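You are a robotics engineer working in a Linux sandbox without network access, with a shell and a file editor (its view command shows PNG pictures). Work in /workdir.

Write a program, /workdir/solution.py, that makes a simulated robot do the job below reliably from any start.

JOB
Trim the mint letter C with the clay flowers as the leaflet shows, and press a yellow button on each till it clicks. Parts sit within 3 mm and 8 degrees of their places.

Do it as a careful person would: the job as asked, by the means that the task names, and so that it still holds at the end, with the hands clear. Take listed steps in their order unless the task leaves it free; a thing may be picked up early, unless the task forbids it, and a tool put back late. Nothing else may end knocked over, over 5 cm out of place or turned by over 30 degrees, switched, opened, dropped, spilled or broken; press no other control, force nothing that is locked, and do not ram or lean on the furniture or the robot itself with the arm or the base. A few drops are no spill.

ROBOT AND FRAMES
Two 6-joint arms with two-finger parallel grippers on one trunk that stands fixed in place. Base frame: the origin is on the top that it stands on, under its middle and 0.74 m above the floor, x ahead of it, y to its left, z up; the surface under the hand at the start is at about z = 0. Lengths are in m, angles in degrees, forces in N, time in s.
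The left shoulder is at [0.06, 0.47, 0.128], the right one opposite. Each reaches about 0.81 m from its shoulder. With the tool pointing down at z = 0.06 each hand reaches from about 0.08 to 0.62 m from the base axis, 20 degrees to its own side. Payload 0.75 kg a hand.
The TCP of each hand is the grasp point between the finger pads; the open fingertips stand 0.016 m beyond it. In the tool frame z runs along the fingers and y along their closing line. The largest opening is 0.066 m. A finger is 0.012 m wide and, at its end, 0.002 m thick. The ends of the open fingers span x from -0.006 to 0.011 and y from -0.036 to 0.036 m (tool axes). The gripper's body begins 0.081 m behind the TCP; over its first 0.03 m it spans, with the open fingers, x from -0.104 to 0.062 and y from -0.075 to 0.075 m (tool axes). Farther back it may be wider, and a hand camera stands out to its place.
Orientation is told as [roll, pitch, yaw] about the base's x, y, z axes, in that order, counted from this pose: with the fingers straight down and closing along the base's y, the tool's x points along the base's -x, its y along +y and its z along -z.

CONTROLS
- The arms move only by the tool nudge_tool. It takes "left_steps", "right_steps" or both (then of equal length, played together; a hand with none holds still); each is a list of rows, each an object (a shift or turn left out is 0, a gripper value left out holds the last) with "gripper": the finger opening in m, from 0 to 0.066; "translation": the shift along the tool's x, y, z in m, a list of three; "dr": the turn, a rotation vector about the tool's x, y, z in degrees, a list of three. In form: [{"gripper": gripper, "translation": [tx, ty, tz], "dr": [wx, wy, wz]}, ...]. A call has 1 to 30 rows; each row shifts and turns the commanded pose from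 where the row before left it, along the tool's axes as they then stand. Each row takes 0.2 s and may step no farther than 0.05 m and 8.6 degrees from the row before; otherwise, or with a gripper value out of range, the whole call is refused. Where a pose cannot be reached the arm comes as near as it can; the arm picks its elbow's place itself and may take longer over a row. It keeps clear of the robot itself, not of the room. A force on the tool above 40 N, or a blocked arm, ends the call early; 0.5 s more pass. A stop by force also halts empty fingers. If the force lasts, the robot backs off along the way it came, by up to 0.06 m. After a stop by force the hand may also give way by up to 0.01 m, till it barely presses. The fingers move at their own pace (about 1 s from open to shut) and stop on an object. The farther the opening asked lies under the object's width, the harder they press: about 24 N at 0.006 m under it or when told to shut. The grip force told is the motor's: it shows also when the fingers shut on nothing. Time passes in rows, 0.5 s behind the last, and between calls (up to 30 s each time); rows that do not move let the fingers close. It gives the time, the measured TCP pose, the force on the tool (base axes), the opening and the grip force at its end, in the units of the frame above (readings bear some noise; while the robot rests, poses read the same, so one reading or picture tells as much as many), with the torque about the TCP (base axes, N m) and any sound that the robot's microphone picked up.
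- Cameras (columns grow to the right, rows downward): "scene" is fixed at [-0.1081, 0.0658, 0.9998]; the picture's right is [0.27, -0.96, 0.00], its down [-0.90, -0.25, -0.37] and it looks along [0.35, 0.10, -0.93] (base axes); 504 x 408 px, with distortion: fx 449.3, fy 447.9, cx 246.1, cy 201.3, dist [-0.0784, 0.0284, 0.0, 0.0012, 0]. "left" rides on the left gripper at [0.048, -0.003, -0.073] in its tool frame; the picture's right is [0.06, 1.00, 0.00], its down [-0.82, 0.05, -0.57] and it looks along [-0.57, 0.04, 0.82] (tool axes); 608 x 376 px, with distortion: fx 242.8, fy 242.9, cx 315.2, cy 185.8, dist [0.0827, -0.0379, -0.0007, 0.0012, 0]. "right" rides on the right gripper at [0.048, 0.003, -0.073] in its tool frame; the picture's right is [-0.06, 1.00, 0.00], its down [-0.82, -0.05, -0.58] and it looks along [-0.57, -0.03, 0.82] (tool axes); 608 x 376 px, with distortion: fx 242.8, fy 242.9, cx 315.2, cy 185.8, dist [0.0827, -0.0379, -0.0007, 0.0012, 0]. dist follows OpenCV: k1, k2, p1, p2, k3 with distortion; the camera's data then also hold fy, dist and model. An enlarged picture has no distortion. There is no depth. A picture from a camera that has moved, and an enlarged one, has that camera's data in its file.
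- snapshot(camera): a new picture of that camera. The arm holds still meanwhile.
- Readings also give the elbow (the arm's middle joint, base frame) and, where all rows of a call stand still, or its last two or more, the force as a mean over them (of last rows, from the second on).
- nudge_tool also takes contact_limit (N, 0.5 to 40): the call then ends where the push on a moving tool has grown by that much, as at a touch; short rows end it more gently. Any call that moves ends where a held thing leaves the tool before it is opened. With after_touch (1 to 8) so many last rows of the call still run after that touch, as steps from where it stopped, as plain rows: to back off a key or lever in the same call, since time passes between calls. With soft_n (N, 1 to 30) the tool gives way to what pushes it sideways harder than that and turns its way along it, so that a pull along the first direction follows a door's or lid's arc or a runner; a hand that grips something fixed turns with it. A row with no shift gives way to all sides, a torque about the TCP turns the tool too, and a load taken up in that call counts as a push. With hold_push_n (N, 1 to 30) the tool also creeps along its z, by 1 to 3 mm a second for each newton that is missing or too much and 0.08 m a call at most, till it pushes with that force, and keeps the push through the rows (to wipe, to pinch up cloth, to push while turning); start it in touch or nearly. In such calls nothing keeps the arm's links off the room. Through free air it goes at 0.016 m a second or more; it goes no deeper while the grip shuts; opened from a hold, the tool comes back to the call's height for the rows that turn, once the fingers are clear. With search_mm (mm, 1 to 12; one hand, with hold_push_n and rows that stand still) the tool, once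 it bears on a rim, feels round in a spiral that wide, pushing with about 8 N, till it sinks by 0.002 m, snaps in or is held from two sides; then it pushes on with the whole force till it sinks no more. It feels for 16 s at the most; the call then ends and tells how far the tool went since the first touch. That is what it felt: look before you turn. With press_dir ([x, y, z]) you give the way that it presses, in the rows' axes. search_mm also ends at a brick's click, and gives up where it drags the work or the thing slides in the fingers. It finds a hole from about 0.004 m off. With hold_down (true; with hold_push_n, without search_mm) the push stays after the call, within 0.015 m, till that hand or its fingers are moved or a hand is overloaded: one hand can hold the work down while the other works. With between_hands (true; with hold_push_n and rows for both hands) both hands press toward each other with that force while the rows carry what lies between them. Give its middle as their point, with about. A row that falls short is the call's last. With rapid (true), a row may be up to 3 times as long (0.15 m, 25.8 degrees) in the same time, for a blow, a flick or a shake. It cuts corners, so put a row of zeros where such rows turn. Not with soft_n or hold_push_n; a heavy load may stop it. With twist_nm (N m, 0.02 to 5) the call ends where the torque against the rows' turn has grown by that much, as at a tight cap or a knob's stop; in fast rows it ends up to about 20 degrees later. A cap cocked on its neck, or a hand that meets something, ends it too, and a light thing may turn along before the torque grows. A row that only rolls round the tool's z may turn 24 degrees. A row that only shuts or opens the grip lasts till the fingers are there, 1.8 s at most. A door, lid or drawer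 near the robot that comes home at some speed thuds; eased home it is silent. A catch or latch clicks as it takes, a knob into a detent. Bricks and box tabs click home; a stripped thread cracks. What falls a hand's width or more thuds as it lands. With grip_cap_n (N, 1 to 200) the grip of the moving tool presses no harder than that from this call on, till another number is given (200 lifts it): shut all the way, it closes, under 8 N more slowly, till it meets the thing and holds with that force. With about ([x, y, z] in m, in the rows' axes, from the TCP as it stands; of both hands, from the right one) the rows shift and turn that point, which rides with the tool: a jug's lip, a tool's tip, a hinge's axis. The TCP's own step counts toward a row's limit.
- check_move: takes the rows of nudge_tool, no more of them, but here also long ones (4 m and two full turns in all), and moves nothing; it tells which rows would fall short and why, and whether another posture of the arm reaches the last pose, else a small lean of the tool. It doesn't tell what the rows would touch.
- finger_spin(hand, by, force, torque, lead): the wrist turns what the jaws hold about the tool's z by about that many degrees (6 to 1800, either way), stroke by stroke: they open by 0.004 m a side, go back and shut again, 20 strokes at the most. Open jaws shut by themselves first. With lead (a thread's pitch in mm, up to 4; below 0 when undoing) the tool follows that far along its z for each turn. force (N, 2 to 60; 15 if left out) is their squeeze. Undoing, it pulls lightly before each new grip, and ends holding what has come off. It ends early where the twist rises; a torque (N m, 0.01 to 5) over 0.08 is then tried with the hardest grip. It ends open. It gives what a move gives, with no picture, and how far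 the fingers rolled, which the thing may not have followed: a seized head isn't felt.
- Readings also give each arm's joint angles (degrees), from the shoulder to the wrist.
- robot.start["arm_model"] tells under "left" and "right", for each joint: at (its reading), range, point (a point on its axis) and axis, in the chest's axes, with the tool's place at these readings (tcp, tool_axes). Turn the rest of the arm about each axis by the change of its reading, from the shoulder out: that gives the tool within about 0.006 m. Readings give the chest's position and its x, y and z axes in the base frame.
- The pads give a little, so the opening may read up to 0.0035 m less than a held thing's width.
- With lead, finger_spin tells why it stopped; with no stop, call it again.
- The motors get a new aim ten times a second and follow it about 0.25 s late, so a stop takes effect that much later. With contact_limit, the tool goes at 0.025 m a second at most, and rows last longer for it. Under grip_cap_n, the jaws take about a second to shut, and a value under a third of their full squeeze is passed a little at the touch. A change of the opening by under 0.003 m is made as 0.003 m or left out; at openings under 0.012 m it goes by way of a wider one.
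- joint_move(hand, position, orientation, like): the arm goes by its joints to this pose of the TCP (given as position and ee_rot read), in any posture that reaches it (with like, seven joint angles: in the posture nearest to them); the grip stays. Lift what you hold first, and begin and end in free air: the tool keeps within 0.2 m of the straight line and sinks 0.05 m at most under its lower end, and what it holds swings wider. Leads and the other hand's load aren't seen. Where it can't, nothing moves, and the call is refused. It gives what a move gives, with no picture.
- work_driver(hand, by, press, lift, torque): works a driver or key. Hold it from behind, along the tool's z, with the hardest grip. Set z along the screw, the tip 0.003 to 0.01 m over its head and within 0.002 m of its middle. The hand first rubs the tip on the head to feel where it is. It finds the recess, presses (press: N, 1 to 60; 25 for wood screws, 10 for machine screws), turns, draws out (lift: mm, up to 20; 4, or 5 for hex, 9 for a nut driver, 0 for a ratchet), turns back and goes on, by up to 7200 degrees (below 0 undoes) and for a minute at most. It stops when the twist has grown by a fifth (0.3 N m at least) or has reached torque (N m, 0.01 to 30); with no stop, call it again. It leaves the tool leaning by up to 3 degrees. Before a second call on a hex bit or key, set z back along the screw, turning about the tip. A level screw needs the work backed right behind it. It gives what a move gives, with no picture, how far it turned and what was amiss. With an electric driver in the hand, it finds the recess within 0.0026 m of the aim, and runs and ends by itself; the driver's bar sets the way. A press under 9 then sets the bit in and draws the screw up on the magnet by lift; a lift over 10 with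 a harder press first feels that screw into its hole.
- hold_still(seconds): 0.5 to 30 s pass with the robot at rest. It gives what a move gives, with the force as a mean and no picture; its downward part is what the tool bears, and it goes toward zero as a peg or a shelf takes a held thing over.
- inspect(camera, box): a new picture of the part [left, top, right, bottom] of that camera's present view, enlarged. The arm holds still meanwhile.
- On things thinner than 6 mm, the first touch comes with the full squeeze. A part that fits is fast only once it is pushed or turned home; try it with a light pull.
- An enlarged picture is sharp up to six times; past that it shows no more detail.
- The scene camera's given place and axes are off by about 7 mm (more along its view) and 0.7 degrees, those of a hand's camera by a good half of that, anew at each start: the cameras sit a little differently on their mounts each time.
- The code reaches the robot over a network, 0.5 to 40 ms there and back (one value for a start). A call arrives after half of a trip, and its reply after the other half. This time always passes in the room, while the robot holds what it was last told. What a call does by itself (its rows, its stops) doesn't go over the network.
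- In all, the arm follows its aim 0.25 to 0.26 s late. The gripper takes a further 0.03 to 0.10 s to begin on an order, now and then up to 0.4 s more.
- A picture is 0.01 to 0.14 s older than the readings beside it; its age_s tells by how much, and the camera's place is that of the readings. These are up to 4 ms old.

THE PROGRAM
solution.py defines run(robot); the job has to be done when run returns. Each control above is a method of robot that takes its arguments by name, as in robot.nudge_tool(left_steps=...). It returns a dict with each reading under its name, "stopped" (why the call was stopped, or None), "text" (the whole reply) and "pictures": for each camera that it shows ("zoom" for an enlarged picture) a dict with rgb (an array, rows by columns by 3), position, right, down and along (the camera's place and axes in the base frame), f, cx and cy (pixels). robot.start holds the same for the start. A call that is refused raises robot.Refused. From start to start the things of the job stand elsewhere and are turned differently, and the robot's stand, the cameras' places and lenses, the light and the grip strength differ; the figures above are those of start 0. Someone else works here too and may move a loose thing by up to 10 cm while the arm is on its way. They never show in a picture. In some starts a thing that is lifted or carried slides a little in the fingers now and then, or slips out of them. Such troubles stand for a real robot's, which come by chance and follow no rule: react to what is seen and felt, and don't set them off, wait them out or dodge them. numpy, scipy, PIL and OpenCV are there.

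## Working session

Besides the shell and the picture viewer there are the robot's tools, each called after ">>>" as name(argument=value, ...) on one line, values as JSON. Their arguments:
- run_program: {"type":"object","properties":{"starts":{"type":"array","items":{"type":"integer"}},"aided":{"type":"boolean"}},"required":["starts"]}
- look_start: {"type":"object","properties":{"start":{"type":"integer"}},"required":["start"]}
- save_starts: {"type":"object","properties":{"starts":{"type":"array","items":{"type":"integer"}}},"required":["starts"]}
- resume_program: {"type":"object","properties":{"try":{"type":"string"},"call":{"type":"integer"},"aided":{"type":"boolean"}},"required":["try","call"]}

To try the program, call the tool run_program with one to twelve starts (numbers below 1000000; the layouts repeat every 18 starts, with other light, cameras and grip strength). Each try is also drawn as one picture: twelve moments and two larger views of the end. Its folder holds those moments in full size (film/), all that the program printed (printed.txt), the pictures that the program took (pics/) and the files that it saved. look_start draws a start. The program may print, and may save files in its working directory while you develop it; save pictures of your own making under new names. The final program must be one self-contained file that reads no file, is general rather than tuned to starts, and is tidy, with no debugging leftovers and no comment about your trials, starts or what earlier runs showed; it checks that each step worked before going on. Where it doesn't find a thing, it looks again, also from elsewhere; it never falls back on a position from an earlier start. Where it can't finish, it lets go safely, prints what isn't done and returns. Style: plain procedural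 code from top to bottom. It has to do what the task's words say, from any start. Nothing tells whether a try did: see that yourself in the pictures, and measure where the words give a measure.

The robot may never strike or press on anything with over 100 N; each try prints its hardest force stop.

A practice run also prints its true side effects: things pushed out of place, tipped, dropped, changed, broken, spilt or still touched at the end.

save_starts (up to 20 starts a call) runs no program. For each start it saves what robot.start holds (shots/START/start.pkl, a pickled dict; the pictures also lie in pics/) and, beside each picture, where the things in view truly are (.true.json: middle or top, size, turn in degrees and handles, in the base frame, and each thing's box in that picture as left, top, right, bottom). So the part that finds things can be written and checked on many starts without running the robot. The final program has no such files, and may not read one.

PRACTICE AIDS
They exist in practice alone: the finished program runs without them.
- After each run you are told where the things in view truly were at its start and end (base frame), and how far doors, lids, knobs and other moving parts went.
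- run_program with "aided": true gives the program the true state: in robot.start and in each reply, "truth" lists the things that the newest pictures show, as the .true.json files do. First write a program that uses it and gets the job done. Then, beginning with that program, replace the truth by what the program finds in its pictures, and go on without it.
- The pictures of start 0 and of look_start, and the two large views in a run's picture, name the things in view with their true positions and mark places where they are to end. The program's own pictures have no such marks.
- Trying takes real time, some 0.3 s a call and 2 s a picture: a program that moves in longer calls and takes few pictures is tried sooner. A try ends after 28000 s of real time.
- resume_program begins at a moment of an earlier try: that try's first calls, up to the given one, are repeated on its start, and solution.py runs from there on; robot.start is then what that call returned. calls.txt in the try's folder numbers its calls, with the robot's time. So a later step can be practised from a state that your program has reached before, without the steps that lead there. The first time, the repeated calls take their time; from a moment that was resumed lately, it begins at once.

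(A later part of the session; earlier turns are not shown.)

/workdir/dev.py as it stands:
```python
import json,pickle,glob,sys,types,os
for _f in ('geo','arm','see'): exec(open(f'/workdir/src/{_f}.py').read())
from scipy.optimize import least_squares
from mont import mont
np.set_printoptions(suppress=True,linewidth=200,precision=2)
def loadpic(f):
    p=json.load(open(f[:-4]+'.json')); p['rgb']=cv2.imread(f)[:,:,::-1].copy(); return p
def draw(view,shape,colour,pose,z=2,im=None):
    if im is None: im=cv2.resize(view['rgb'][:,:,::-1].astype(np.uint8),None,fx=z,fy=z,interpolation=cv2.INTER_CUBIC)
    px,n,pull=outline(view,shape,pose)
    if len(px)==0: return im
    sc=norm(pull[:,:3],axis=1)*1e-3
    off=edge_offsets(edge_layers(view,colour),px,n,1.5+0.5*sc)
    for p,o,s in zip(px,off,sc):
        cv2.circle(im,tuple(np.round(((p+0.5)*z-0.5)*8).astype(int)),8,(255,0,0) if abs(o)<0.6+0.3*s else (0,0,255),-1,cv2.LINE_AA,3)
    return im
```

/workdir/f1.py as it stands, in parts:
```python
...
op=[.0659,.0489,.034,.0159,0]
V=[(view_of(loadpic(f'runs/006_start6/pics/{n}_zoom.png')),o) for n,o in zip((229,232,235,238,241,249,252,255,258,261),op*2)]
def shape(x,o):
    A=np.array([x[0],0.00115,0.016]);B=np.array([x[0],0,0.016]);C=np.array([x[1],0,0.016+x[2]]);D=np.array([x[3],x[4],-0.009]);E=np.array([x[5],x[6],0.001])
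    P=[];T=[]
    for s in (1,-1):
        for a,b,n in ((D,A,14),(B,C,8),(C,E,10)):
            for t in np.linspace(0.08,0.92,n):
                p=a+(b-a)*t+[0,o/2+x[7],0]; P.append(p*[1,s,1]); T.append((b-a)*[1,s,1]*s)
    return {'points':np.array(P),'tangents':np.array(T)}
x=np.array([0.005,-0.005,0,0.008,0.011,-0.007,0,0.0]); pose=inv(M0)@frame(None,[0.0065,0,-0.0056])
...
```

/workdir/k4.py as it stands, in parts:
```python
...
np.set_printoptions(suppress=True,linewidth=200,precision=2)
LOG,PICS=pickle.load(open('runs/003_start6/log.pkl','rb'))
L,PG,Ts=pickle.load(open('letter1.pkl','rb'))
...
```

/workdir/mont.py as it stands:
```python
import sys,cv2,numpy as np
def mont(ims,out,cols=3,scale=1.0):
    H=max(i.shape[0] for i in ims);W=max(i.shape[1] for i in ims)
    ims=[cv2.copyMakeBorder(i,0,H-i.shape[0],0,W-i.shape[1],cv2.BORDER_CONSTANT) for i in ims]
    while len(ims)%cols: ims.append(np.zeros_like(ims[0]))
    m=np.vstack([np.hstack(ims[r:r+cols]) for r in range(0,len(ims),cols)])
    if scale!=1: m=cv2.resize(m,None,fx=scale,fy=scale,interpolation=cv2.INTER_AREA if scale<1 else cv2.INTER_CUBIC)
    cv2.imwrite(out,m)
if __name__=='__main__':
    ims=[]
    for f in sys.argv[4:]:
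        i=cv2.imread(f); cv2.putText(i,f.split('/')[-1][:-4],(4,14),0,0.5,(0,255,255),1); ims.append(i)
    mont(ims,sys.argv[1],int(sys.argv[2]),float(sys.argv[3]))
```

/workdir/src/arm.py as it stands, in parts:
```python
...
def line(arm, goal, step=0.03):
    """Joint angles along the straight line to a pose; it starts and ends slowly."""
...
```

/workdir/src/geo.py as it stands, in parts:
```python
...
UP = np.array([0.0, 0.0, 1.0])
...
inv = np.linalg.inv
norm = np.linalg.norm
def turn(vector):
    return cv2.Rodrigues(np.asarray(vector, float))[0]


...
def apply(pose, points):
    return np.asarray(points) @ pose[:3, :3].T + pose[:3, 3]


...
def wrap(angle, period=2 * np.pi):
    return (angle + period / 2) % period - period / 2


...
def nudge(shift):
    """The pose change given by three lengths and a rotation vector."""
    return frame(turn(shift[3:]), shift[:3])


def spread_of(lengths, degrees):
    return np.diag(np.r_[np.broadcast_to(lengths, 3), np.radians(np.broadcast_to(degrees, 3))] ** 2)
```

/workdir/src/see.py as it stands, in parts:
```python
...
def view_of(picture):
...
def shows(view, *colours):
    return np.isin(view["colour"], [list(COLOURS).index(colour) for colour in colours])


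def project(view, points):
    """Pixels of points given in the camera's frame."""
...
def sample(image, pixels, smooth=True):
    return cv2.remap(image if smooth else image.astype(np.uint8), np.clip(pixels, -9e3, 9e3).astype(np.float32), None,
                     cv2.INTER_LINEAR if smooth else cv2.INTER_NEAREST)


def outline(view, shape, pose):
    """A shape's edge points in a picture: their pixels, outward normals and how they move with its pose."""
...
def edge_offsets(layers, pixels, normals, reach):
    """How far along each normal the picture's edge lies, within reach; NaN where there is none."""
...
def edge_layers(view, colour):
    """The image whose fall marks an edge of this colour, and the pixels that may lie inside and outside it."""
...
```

```bash
cd /workdir && cat > f2.py <<'EOF'
from dev import *
log=pickle.load(open('runs/006_start6/log.pkl','rb'))
def ring(r,z,n):
    a=np.arange(n)*2*np.pi/n
    return np.c_[r*np.cos(a),r*np.sin(a),np.full(n,z)],np.c_[-np.sin(a),np.cos(a),np.zeros(n)]
def flower(x,R):
    zp,hole,a,b,e=x[:5]
    t=np.radians(np.linspace(-60,60,7))
    P=np.c_[R-a+a*np.cos(t),b*np.sin(t),np.full(7,zp)]; T=np.c_[-a*np.sin(t),b*np.cos(t),np.zeros(7)]
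    P=np.vstack([P@turn(UP*k*np.pi/6).T for k in range(12)]); T=np.vstack([T@turn(UP*k*np.pi/6).T for k in range(12)])
    h,ht=ring(hole,0.009,24)
    return {'points':np.vstack([P,h]),'tangents':np.vstack([T/norm(T,axis=1)[:,None],-ht])}
def button(x,R):
    rs=[ring(R,0,48),ring(R,x[0],48),ring(x[1],0.0132,48)]
    return {'points':np.vstack([r[0] for r in rs]),'tangents':np.vstack([r[1] for r in rs]),'convex':True}
def init(v,colour,R):
    m=shows(v,colour)&(v['rgb'].max(2)>(150 if colour=='white' else 60))
    n,l,st,c=cv2.connectedComponentsWithStats(m.astype(np.uint8)); i=1+st[1:,4].argmax()
    d=np.r_[(c[i]-v['centre'])/v['focus'],1]; dist=v['focus'][0]*2*R/st[i,2]
    P=inv(v['camera']); P[:3,3]=d*dist-P[:3,2]*0.005; return P
for name,colour,R,ns,mk,x in (('small','pink',0.017,(165,170,174,178),flower,np.array([0.005,0.0036,0.005,0.0035,0])),('large','white',0.0245,(205,209,218),flower,np.array([0.005,0.0036,0.006,0.005,0])),('button','yellow',0.008,(185,189,194,198),button,np.array([0.011,0.0067]))):
    V=[view_of(loadpic(f'runs/006_start6/pics/{n}_zoom.png')) for n in ns]
    Ps=[max((fit(v,mk(x,R),colour,init(v,colour,R)@nudge([0,0,0,0,0,a]),spread_of([.002,.002,.004],[3,3,4])) for a in np.radians([0,10,20])),key=lambda f:f['share'])['pose'] for v in V]
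    for it in range(5):
        E=[]
        for v,P in zip(V,Ps):
            sh=mk(x,R); px,n,pull=outline(v,sh,P); allpx=project(v,apply(P,sh['points'])); idx=np.argmin(norm(allpx[None]-px[:,None],axis=2),1)
            off=edge_offsets(edge_layers(v,colour),px,n,np.full(len(px),8.-it)); g=np.isfinite(off); E.append((v,idx[g],(px+off[:,None]*n)[g],n[g]))
        k=len(x)
        def res(y):
            r=[((project(v,apply(P@nudge(y[k+6*j:k+6*j+6]),mk(y[:k],R)['points'][i]))-e)*n).sum(1) for j,((v,i,e,n),P) in enumerate(zip(E,Ps))]
            return np.r_[np.concatenate(r),y[k:]*3,y[:k]-x]
        s=least_squares(res,np.r_[x,np.zeros(6*len(V))],x_scale=1e-3,loss='soft_l1'); x=s.x[:k]; Ps=[P@nudge(s.x[k+6*j:k+6*j+6]) for j,P in enumerate(Ps)]
    print(name,x*1e3,np.median(abs(s.fun)))
    for v,P in zip(V,Ps):
        W=v['camera']@P; f=fit(v,mk(x,R),colour,P,spread_of(.002,5)); print('  ',W[:3,3]*1e3,np.degrees(W[:2,2]),np.degrees(np.arctan2(W[1,0],W[0,0]))%30,round(f['share'],2),np.sqrt(np.diag(f['spread']))*[1e3,1e3,1e3,57,57,57])
    ims=globals().get('ims',[])+[draw(v,mk(x,R),colour,P,1)[:,130:500] for v,P in zip(V,Ps)]
mont(ims,'v/a.png',4,1.2)
print([ (t['name'],t['centre'],t['yaw']) for t in log[0][2].get('truth',[])])
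EOF
python3 f2.py
```

```text
small [  4.22   3.36 -21.74  14.54   0.  ] 0.17359947058762337
   [214.72 -63.8    8.93] [-5.3   1.06] 11.363472650242045 0.14 [0.23 0.05 0.3  0.36 0.37 0.2 ]
   [214.13 -61.52   9.56] [-7.37  0.69] 11.297806336052526 0.2 [0.23 0.05 0.34 0.28 0.32 0.18]
   [210.91 -64.93  46.72] [-3.78  1.28] 4.203354896715894 0.06 [0.47 0.21 1.66 1.49 2.41 0.37]
   [213.95 -68.6    8.78] [-2.76 -3.46] 10.851054021395608 0.19 [0.14 0.12 0.38 0.33 0.35 0.2 ]
large [ 4.71  3.45  5.07  5.13 -0.  ] 0.3291599356228413
   [ 467.28 -357.58    8.41] [-1.76  1.64] 20.570441850811257 0.96 [0.05 0.03 0.11 0.21 0.2  0.1 ]
   [ 466.74 -355.49    8.13] [-2.84  1.34] 20.785203603757072 0.9 [0.09 0.04 0.13 0.18 0.18 0.12]
   [ 466.68 -362.34    8.03] [-0.48 -0.52] 20.61969068352635 0.97 [0.03 0.05 0.1  0.19 0.19 0.1 ]
button [9.23 5.83] 0.1148880117161051
   [ 344.11 -174.3     4.88] [-1.59  1.58] 2.9828018962050455 1.0 [0.08 0.03 0.36 0.29 1.37 4.97]
   [ 344.5  -172.17    4.28] [-1.99  1.48] 29.601800573246397 1.0 [0.11 0.03 0.26 0.31 0.78 4.97]
   [ 343.48 -177.12    4.49] [-0.47  1.61] 29.904532363137953 1.0 [0.03 0.06 0.17 0.39 0.28 4.97]
   [ 342.2  -177.56    4.86] [-0.61  1.1 ] 19.288091483599143 1.0 [0.03 0.07 0.2  0.54 0.32 4.97]
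[('pegged cee letter', [0.364, -0.01, 0.024], -90.0), ('large clay flower', [0.47, -0.359, 0.005], 106.0), ('small clay flower', [0.216, -0.066, 0.005], -173.0), ('large clay flower', [0.351, 0.129, 0.005], 170.0), ('small clay flower', [0.284, -0.223, 0.005], 21.0), ('large clay flower', [0.172, -0.305, 0.005], 1.0), ('small clay flower', [0.456, 0.137, 0.005], -172.0), ('flower button', [0.394, 0.238, 0.007], 177.0), ('flower button', [0.163, 0.164, 0.007], 62.0), ('flower button', [0.507, 0.027, 0.007], 149.0), ('flower button', [0.197, 0.064, 0.007], 85.0), ('flower button', [0.415, -0.205, 0.007], 125.0), ('flower button', [0.345, -0.176, 0.007], 11.0), ('leaflet', [0.641, -0.066, 0.133], -88.0)]
```

View /workdir/v/a.png

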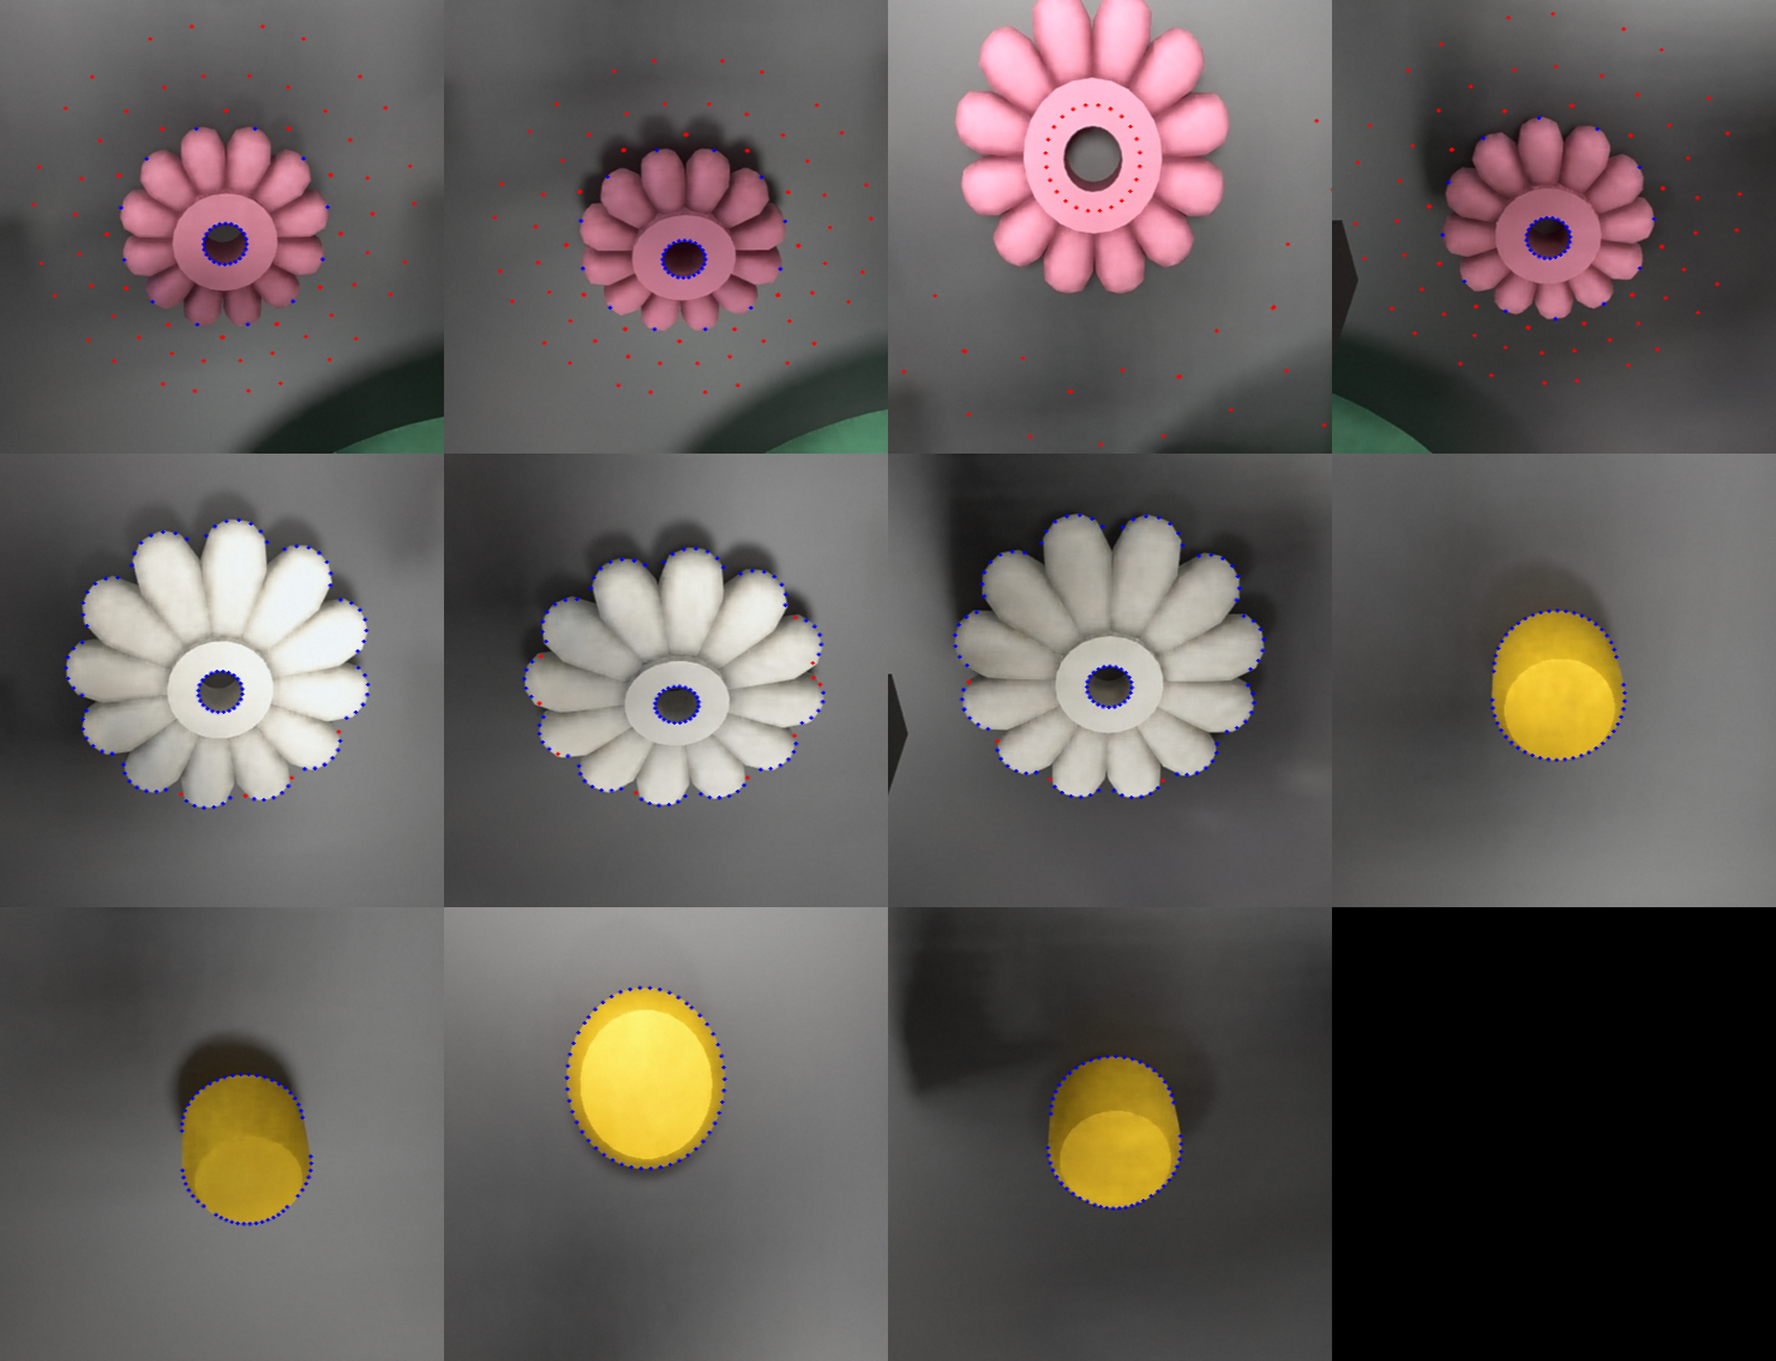

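```bash
cd /workdir && sed -i 's/(165,170,174,178)/(165,170,178)/' f2.py && python3 f2.py | head -5; cat > f3.py <<'EOF'
from dev import *
L,PG,Ts=pickle.load(open('letter1.pkl','rb'))
pegs=np.array([(0.046,0.0534),(-0.0045,0.0689),(-0.0402,0.028),(-0.0402,-0.028),(-0.0045,-0.0689),(0.046,-0.0534)])
im=cv2.imread('runs/002_start6/pics/004_zoom.png'); v=view_of(loadpic('runs/002_start6/pics/004_zoom.png'))
n,l,st,c=cv2.connectedComponentsWithStats(shows(v,'yellow').astype(np.uint8)); c=c[st[:,4]>100][1:]
g=np.array([(284,134),(211,115),(153,167),(146,236),(191,285),(265,267)]); c=np.array([c[norm(c-p,axis=1).argmin()] for p in g])
S=4500; dst=pegs*[S,-S]+[380,480]
H,_=cv2.findHomography(c,dst); print(cv2.perspectiveTransform(c[None],H)[0]-dst)
w=cv2.warpPerspective(im,H,(760,960),flags=cv2.INTER_CUBIC); g=w.max(2).astype(np.float32)
a=np.radians(np.arange(360))
for p,R in zip(dst,[.0245,.017]*3):
    o=[]
    for f in (0.5,0.6,0.7,0.8):
        r=sample(g,(p+np.c_[np.cos(a),-np.sin(a)]*R*f*S)[None])[0]; z=(r*np.exp(12j*a)).mean(); o.append((round(np.degrees(np.angle(z))/12,1),round(abs(z))))
    print(o)
cv2.polylines(w,[(L*[S,-S]+[380,480]).astype(np.int32)],True,(0,0,255))
for p in dst: cv2.line(w,tuple((p-[120,0]).astype(int)),tuple((p+[120,0]).astype(int)),(255,255,0))
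cv2.imwrite('v/a.png',w)
for i in range(18):
    st=pickle.load(open(f'shots/{i}/start.pkl','rb')); print(i,st['left_position'],st['left_ee_rot'],st['right_position'],st['right_ee_rot'],st['pictures']['scene']['position'])
EOF
python3 f3.py
```

```text
small [ 4.24  3.35  3.58 33.29  0.  ] 0.19183178213119828
   [214.71 -63.8    8.94] [-5.28  1.08] 11.552569675425119 0.33 [0.08 0.04 0.16 0.29 0.28 4.97]
   [214.13 -61.52   9.55] [-7.35  0.7 ] 11.514254578531562 0.33 [0.12 0.04 0.19 0.26 0.26 4.97]
   [213.95 -68.61   8.79] [-2.75 -3.43] 10.833335918191883 0.31 [0.1  0.12 0.2  0.36 0.35 0.45]
large [ 4.71  3.45  5.07  5.13 -0.  ] 0.3291599356228413
[[ 0.08  0.71]
 [-0.32 -1.08]
 [ 0.26  1.24]
 [ 0.15 -1.16]
 [-0.38  0.93]
 [ 0.21 -0.64]]
[(np.float64(-0.0), 14), (np.float64(-0.1), 12), (np.float64(-0.0), 13), (np.float64(-0.1), 20)]
[(np.float64(0.1), 17), (np.float64(0.0), 22), (np.float64(0.0), 19), (np.float64(0.1), 16)]
[(np.float64(0.0), 8), (np.float64(-0.1), 7), (np.float64(0.0), 8), (np.float64(0.0), 13)]
[(np.float64(0.1), 24), (np.float64(0.1), 27), (np.float64(-0.1), 22), (np.float64(0.0), 18)]
[(np.float64(0.0), 12), (np.float64(-0.0), 10), (np.float64(-0.0), 12), (np.float64(0.1), 19)]
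[(np.float64(0.0), 10), (np.float64(0.0), 15), (np.float64(-0.0), 13), (np.float64(0.1), 11)]
0 [0.3108, 0.2805, 0.341] [0.3, 0.3, -0.1] [0.2897, 0.0063, 0.2184] [-0.7, 0.3, 0.1] [-0.11  0.07  1.  ]
1 [0.3188, 0.155, 0.2222] [0.5, 0.4, -0.1] [0.32, -0.1511, 0.2218] [-0.6, 0.4, 0.0] [-0.01  0.06  1.  ]
2 [0.346, 0.0769, 0.2195] [0.6, 0.5, -0.1] [0.3184, -0.1553, 0.2212] [-0.3, 0.4, 0.1] [-0.11  0.14  0.97]
3 [0.329, 0.1318, 0.2438] [0.6, 0.5, 0.0] [0.3614, -0.2102, 0.2208] [-0.4, 0.5, 0.1] [-0.32 -0.57  0.62]
4 [0.3347, 0.1163, 0.2638] [0.5, 0.4, -0.1] [0.3546, -0.2223, 0.2229] [-0.3, 0.3, 0.1] [ 0.06 -0.16  1.02]
5 [0.3264, 0.1386, 0.2212] [0.6, 0.4, -0.1] [0.3347, -0.116, 0.2209] [-0.6, 0.3, -0.2] [-0.13 -0.52  0.88]
6 [0.3727, 0.1905, 0.2199] [0.6, 0.6, -0.1] [0.328, -0.1334, 0.2204] [-0.6, 0.4, 0.0] [ 0.11 -0.08  1.  ]
7 [0.3656, 0.2037, 0.2207] [0.5, 0.5, -0.1] [0.3352, -0.1124, 0.2197] [-0.6, 0.5, 0.1] [0.08 0.04 1.04]
8 [0.3518, 0.2265, 0.221] [0.4, 0.5, -0.1] [0.3427, -0.0872, 0.2194] [-0.6, 0.5, 0.1] [0.01 0.17 0.95]
9 [0.325, 0.14, 0.2211] [0.5, 0.5, -0.1] [0.2672, -0.1128, 0.2215] [-0.6, 0.4, 0.0] [-0.34 -0.53  0.73]
10 [0.2992, 0.1891, 0.2744] [0.4, 0.5, -0.1] [0.2812, -0.0714, 0.2506] [-0.6, 0.3, 0.0] [-0.1  -0.06  1.02]
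11 [0.3302, 0.1288, 0.2538] [0.5, 0.4, -0.1] [0.323, -0.1447, 0.2218] [-0.5, 0.4, 0.1] [-0.12  0.32  0.86]
12 [0.2841, 0.2116, 0.3065] [0.5, 0.4, 0.0] [0.3504, -0.0509, 0.2196] [-0.7, 0.5, 0.2] [-0.01 -0.08  0.98]
13 [0.3016, 0.1868, 0.2766] [0.6, 0.4, 0.0] [0.3387, -0.1044, 0.2204] [-0.6, 0.5, 0.0] [-0.08  0.39  1.41]
14 [0.3255, 0.2633, 0.2592] [0.3, 0.4, 0.0] [0.3491, -0.0607, 0.22] [-0.7, 0.5, 0.1] [-0.01 -0.15  1.01]
15 [0.3322, 0.1231, 0.2214] [0.5, 0.4, -0.1] [0.3318, -0.1241, 0.2216] [-0.6, 0.4, 0.0] [-0.37  0.51  0.61]
16 [0.3644, 0.3294, 0.2465] [0.3, 0.4, -0.1] [0.2883, -0.0335, 0.2429] [-0.8, 0.4, 0.0] [0.06 0.06 1.  ]
17 [0.3209, 0.1502, 0.2217] [0.5, 0.4, -0.1] [0.3178, -0.1562, 0.2217] [-0.6, 0.4, 0.1] [-0.28  0.48  0.74]
```

View /workdir/v/a.png

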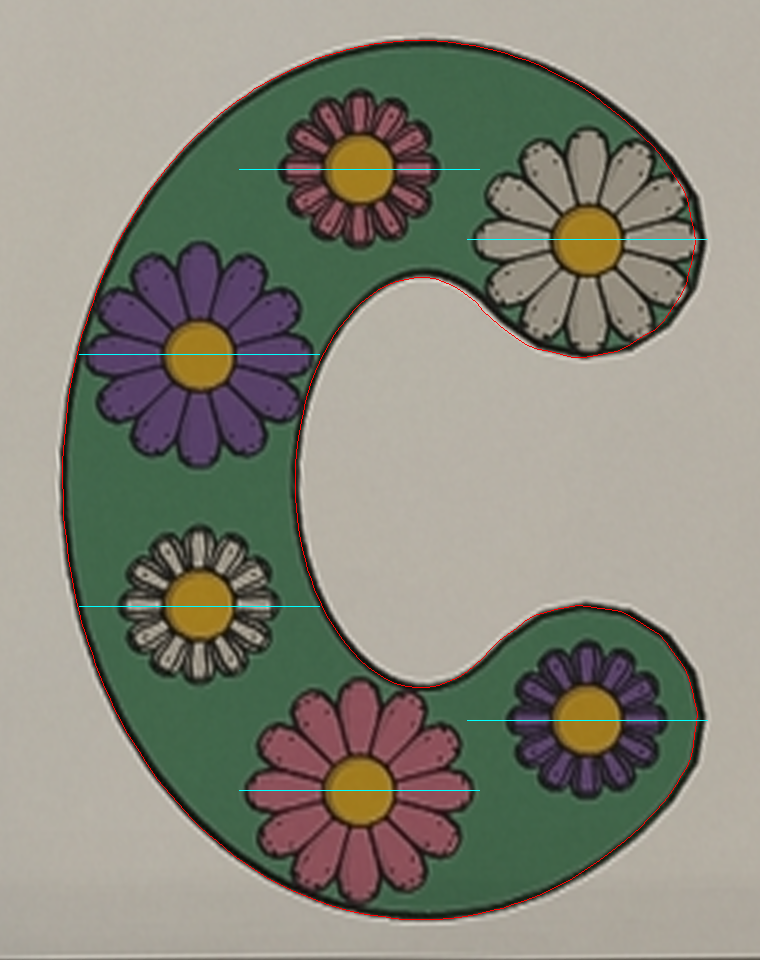

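```bash
cd /workdir && cat > f4.py <<'EOF'
from dev import *
LOG,PICS=pickle.load(open('runs/003_start6/log.pkl','rb'))
L,PG,Ts=pickle.load(open('letter1.pkl','rb'))
def centre(x,t): return np.c_[x[0]+x[1]*np.cos(t),x[2]*np.sin(t)]
def letter(x):
    t=np.linspace(x[3],2*np.pi-x[3],90); c=centre(x,t); n=np.c_[x[2]*np.cos(t),x[1]*np.sin(t)]; n/=norm(n,axis=1)[:,None]
    def cap(c,a0):
        a=a0+np.linspace(0,np.pi,34)[1:-1]; r=x[5]*np.cos(np.pi/16)/np.cos(wrap(a-np.pi/16,np.pi/8)); return c+np.c_[np.cos(a),np.sin(a)]*r[:,None]
    P=np.vstack([c+x[4]*n,cap(c[-1],np.arctan2(n[-1,1],n[-1,0])),(c-x[4]*n)[::-2],cap(c[0],np.arctan2(-n[0,1],-n[0,0]))])
    P=np.c_[P,np.zeros(len(P))]; T=np.roll(P,-1,0)-np.roll(P,1,0)
    return {'points':P,'tangents':T/norm(T,axis=1)[:,None]}
x=np.array([0.0095,0.0545,0.072,np.radians(48),0.026,0.026])
V=[view_of(P['pic']) for P in PICS[:12]]; Ps=list(Ts[:12])
for it in range(5):
    E=[]
    for v,P in zip(V,Ps):
        sh=letter(x); px,n,pull=outline(v,sh,P); allpx=project(v,apply(P,sh['points'])); idx=np.argmin(norm(allpx[None]-px[:,None],axis=2),1)
        off=edge_offsets(edge_layers(v,'mint'),px,n,np.full(len(px),3.)); g=np.isfinite(off); E.append((v,idx[g],(px+off[:,None]*n)[g],n[g],norm(pull[g,:3],axis=1)))
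    k=len(x)
    def res(y):
        pts=letter(y[:k])['points']
        r=[((project(v,apply(P@nudge(y[k+6*j:k+6*j+6]),pts[i]))-e)*n).sum(1) for j,((v,i,e,n,_),P) in enumerate(zip(E,Ps))]
        return np.r_[np.concatenate(r),(y[2]+y[4]-0.0977)*1e5,(y[0]-0.0095)*1e5]
    s=least_squares(res,np.r_[x,np.zeros(6*len(V))],x_scale=1e-3,loss='cauchy',f_scale=0.3); x=s.x[:k]; Ps=[P@nudge(s.x[k+6*j:k+6*j+6]) for j,P in enumerate(Ps)]
print(x*1e3,np.degrees(x[3]),np.median(abs(s.fun)),centre(x,x[3])*1e3)
idx=np.concatenate([e[1] for e in E]); sc=np.concatenate([e[4] for e in E]); r=-s.fun[:-2]/sc*1e3
print(np.array([np.median(r[idx==i]) if (idx==i).any() else np.nan for i in range(idx.max()+1)]))
mont([draw(V[j],letter(x),'mint',Ps[j],1) for j in (0,2,4,6)]+[cv2.imread(f) for f in ('runs/007_start18/pics/005_right.png','runs/007_start21/pics/006_scene.png')],'v/a.png',3)
EOF
python3 f4.py
```

```text
[  9.5   53.83  71.73 836.69  25.97  25.89] 47.93872149365653 0.10460364935466773 [[45.56 53.25]]
[-0.2  -0.02 -0.15 -0.02 -0.06  0.02  0.04 -0.05  0.05 -0.01  0.05  0.02  0.04  0.08  0.06 -0.01  0.04 -0.   -0.    0.03 -0.06  0.03  0.05 -0.01  0.04  0.01  0.02  0.02 -0.01  0.02  0.08 -0.    0.04
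  0.01 -0.05  0.06 -0.03  0.04  0.03 -0.01  0.02 -0.   -0.08 -0.01 -0.09 -0.02  0.07 -0.07  0.03  0.02 -0.03  0.02  0.01 -0.02  0.02 -0.05 -0.    0.02 -0.07  0.01 -0.03 -0.01 -0.02 -0.1  -0.02  0.11
  0.    0.05  0.05 -0.04  0.03  0.04  0.01 -0.   -0.04  0.02  0.05 -0.03  0.01  0.03  0.01 -0.01 -0.03 -0.01  0.01 -0.05  0.02 -0.01 -0.08 -0.23  0.09  0.07  0.01  0.13  0.08  0.   -0.06  0.11  0.07
  0.03 -0.05  0.07  0.06  0.   -0.07  0.05  0.01 -0.08 -0.08  0.    0.   -0.04 -0.1  -0.01  0.03 -0.05 -0.03  0.01  0.07 -0.02 -0.06 -0.14 -0.02  0.07  0.05  0.02  0.   -0.02  0.01  0.03  0.03  0.
 -0.01 -0.02 -0.08 -0.06 -0.03 -0.04 -0.05  0.02 -0.05  0.    0.03  0.03  0.05  0.    0.03  0.09 -0.01 -0.05  0.05 -0.01 -0.02 -0.    0.05  0.04  0.03  0.05  0.14  0.04 -0.07 -0.13 -0.07 -0.08  0.05
  0.01  0.08 -0.12 -0.03  0.01  0.12 -0.1  -0.21 -0.09  0.07  0.07 -0.02 -0.01  0.06  0.11 -0.06  0.04  0.16  0.23 -0.05 -0.    0.05  0.04 -0.08 -0.04 -0.01  0.07 -0.04  0.04  0.02  0.01 -0.    0.04
  0.07]
```

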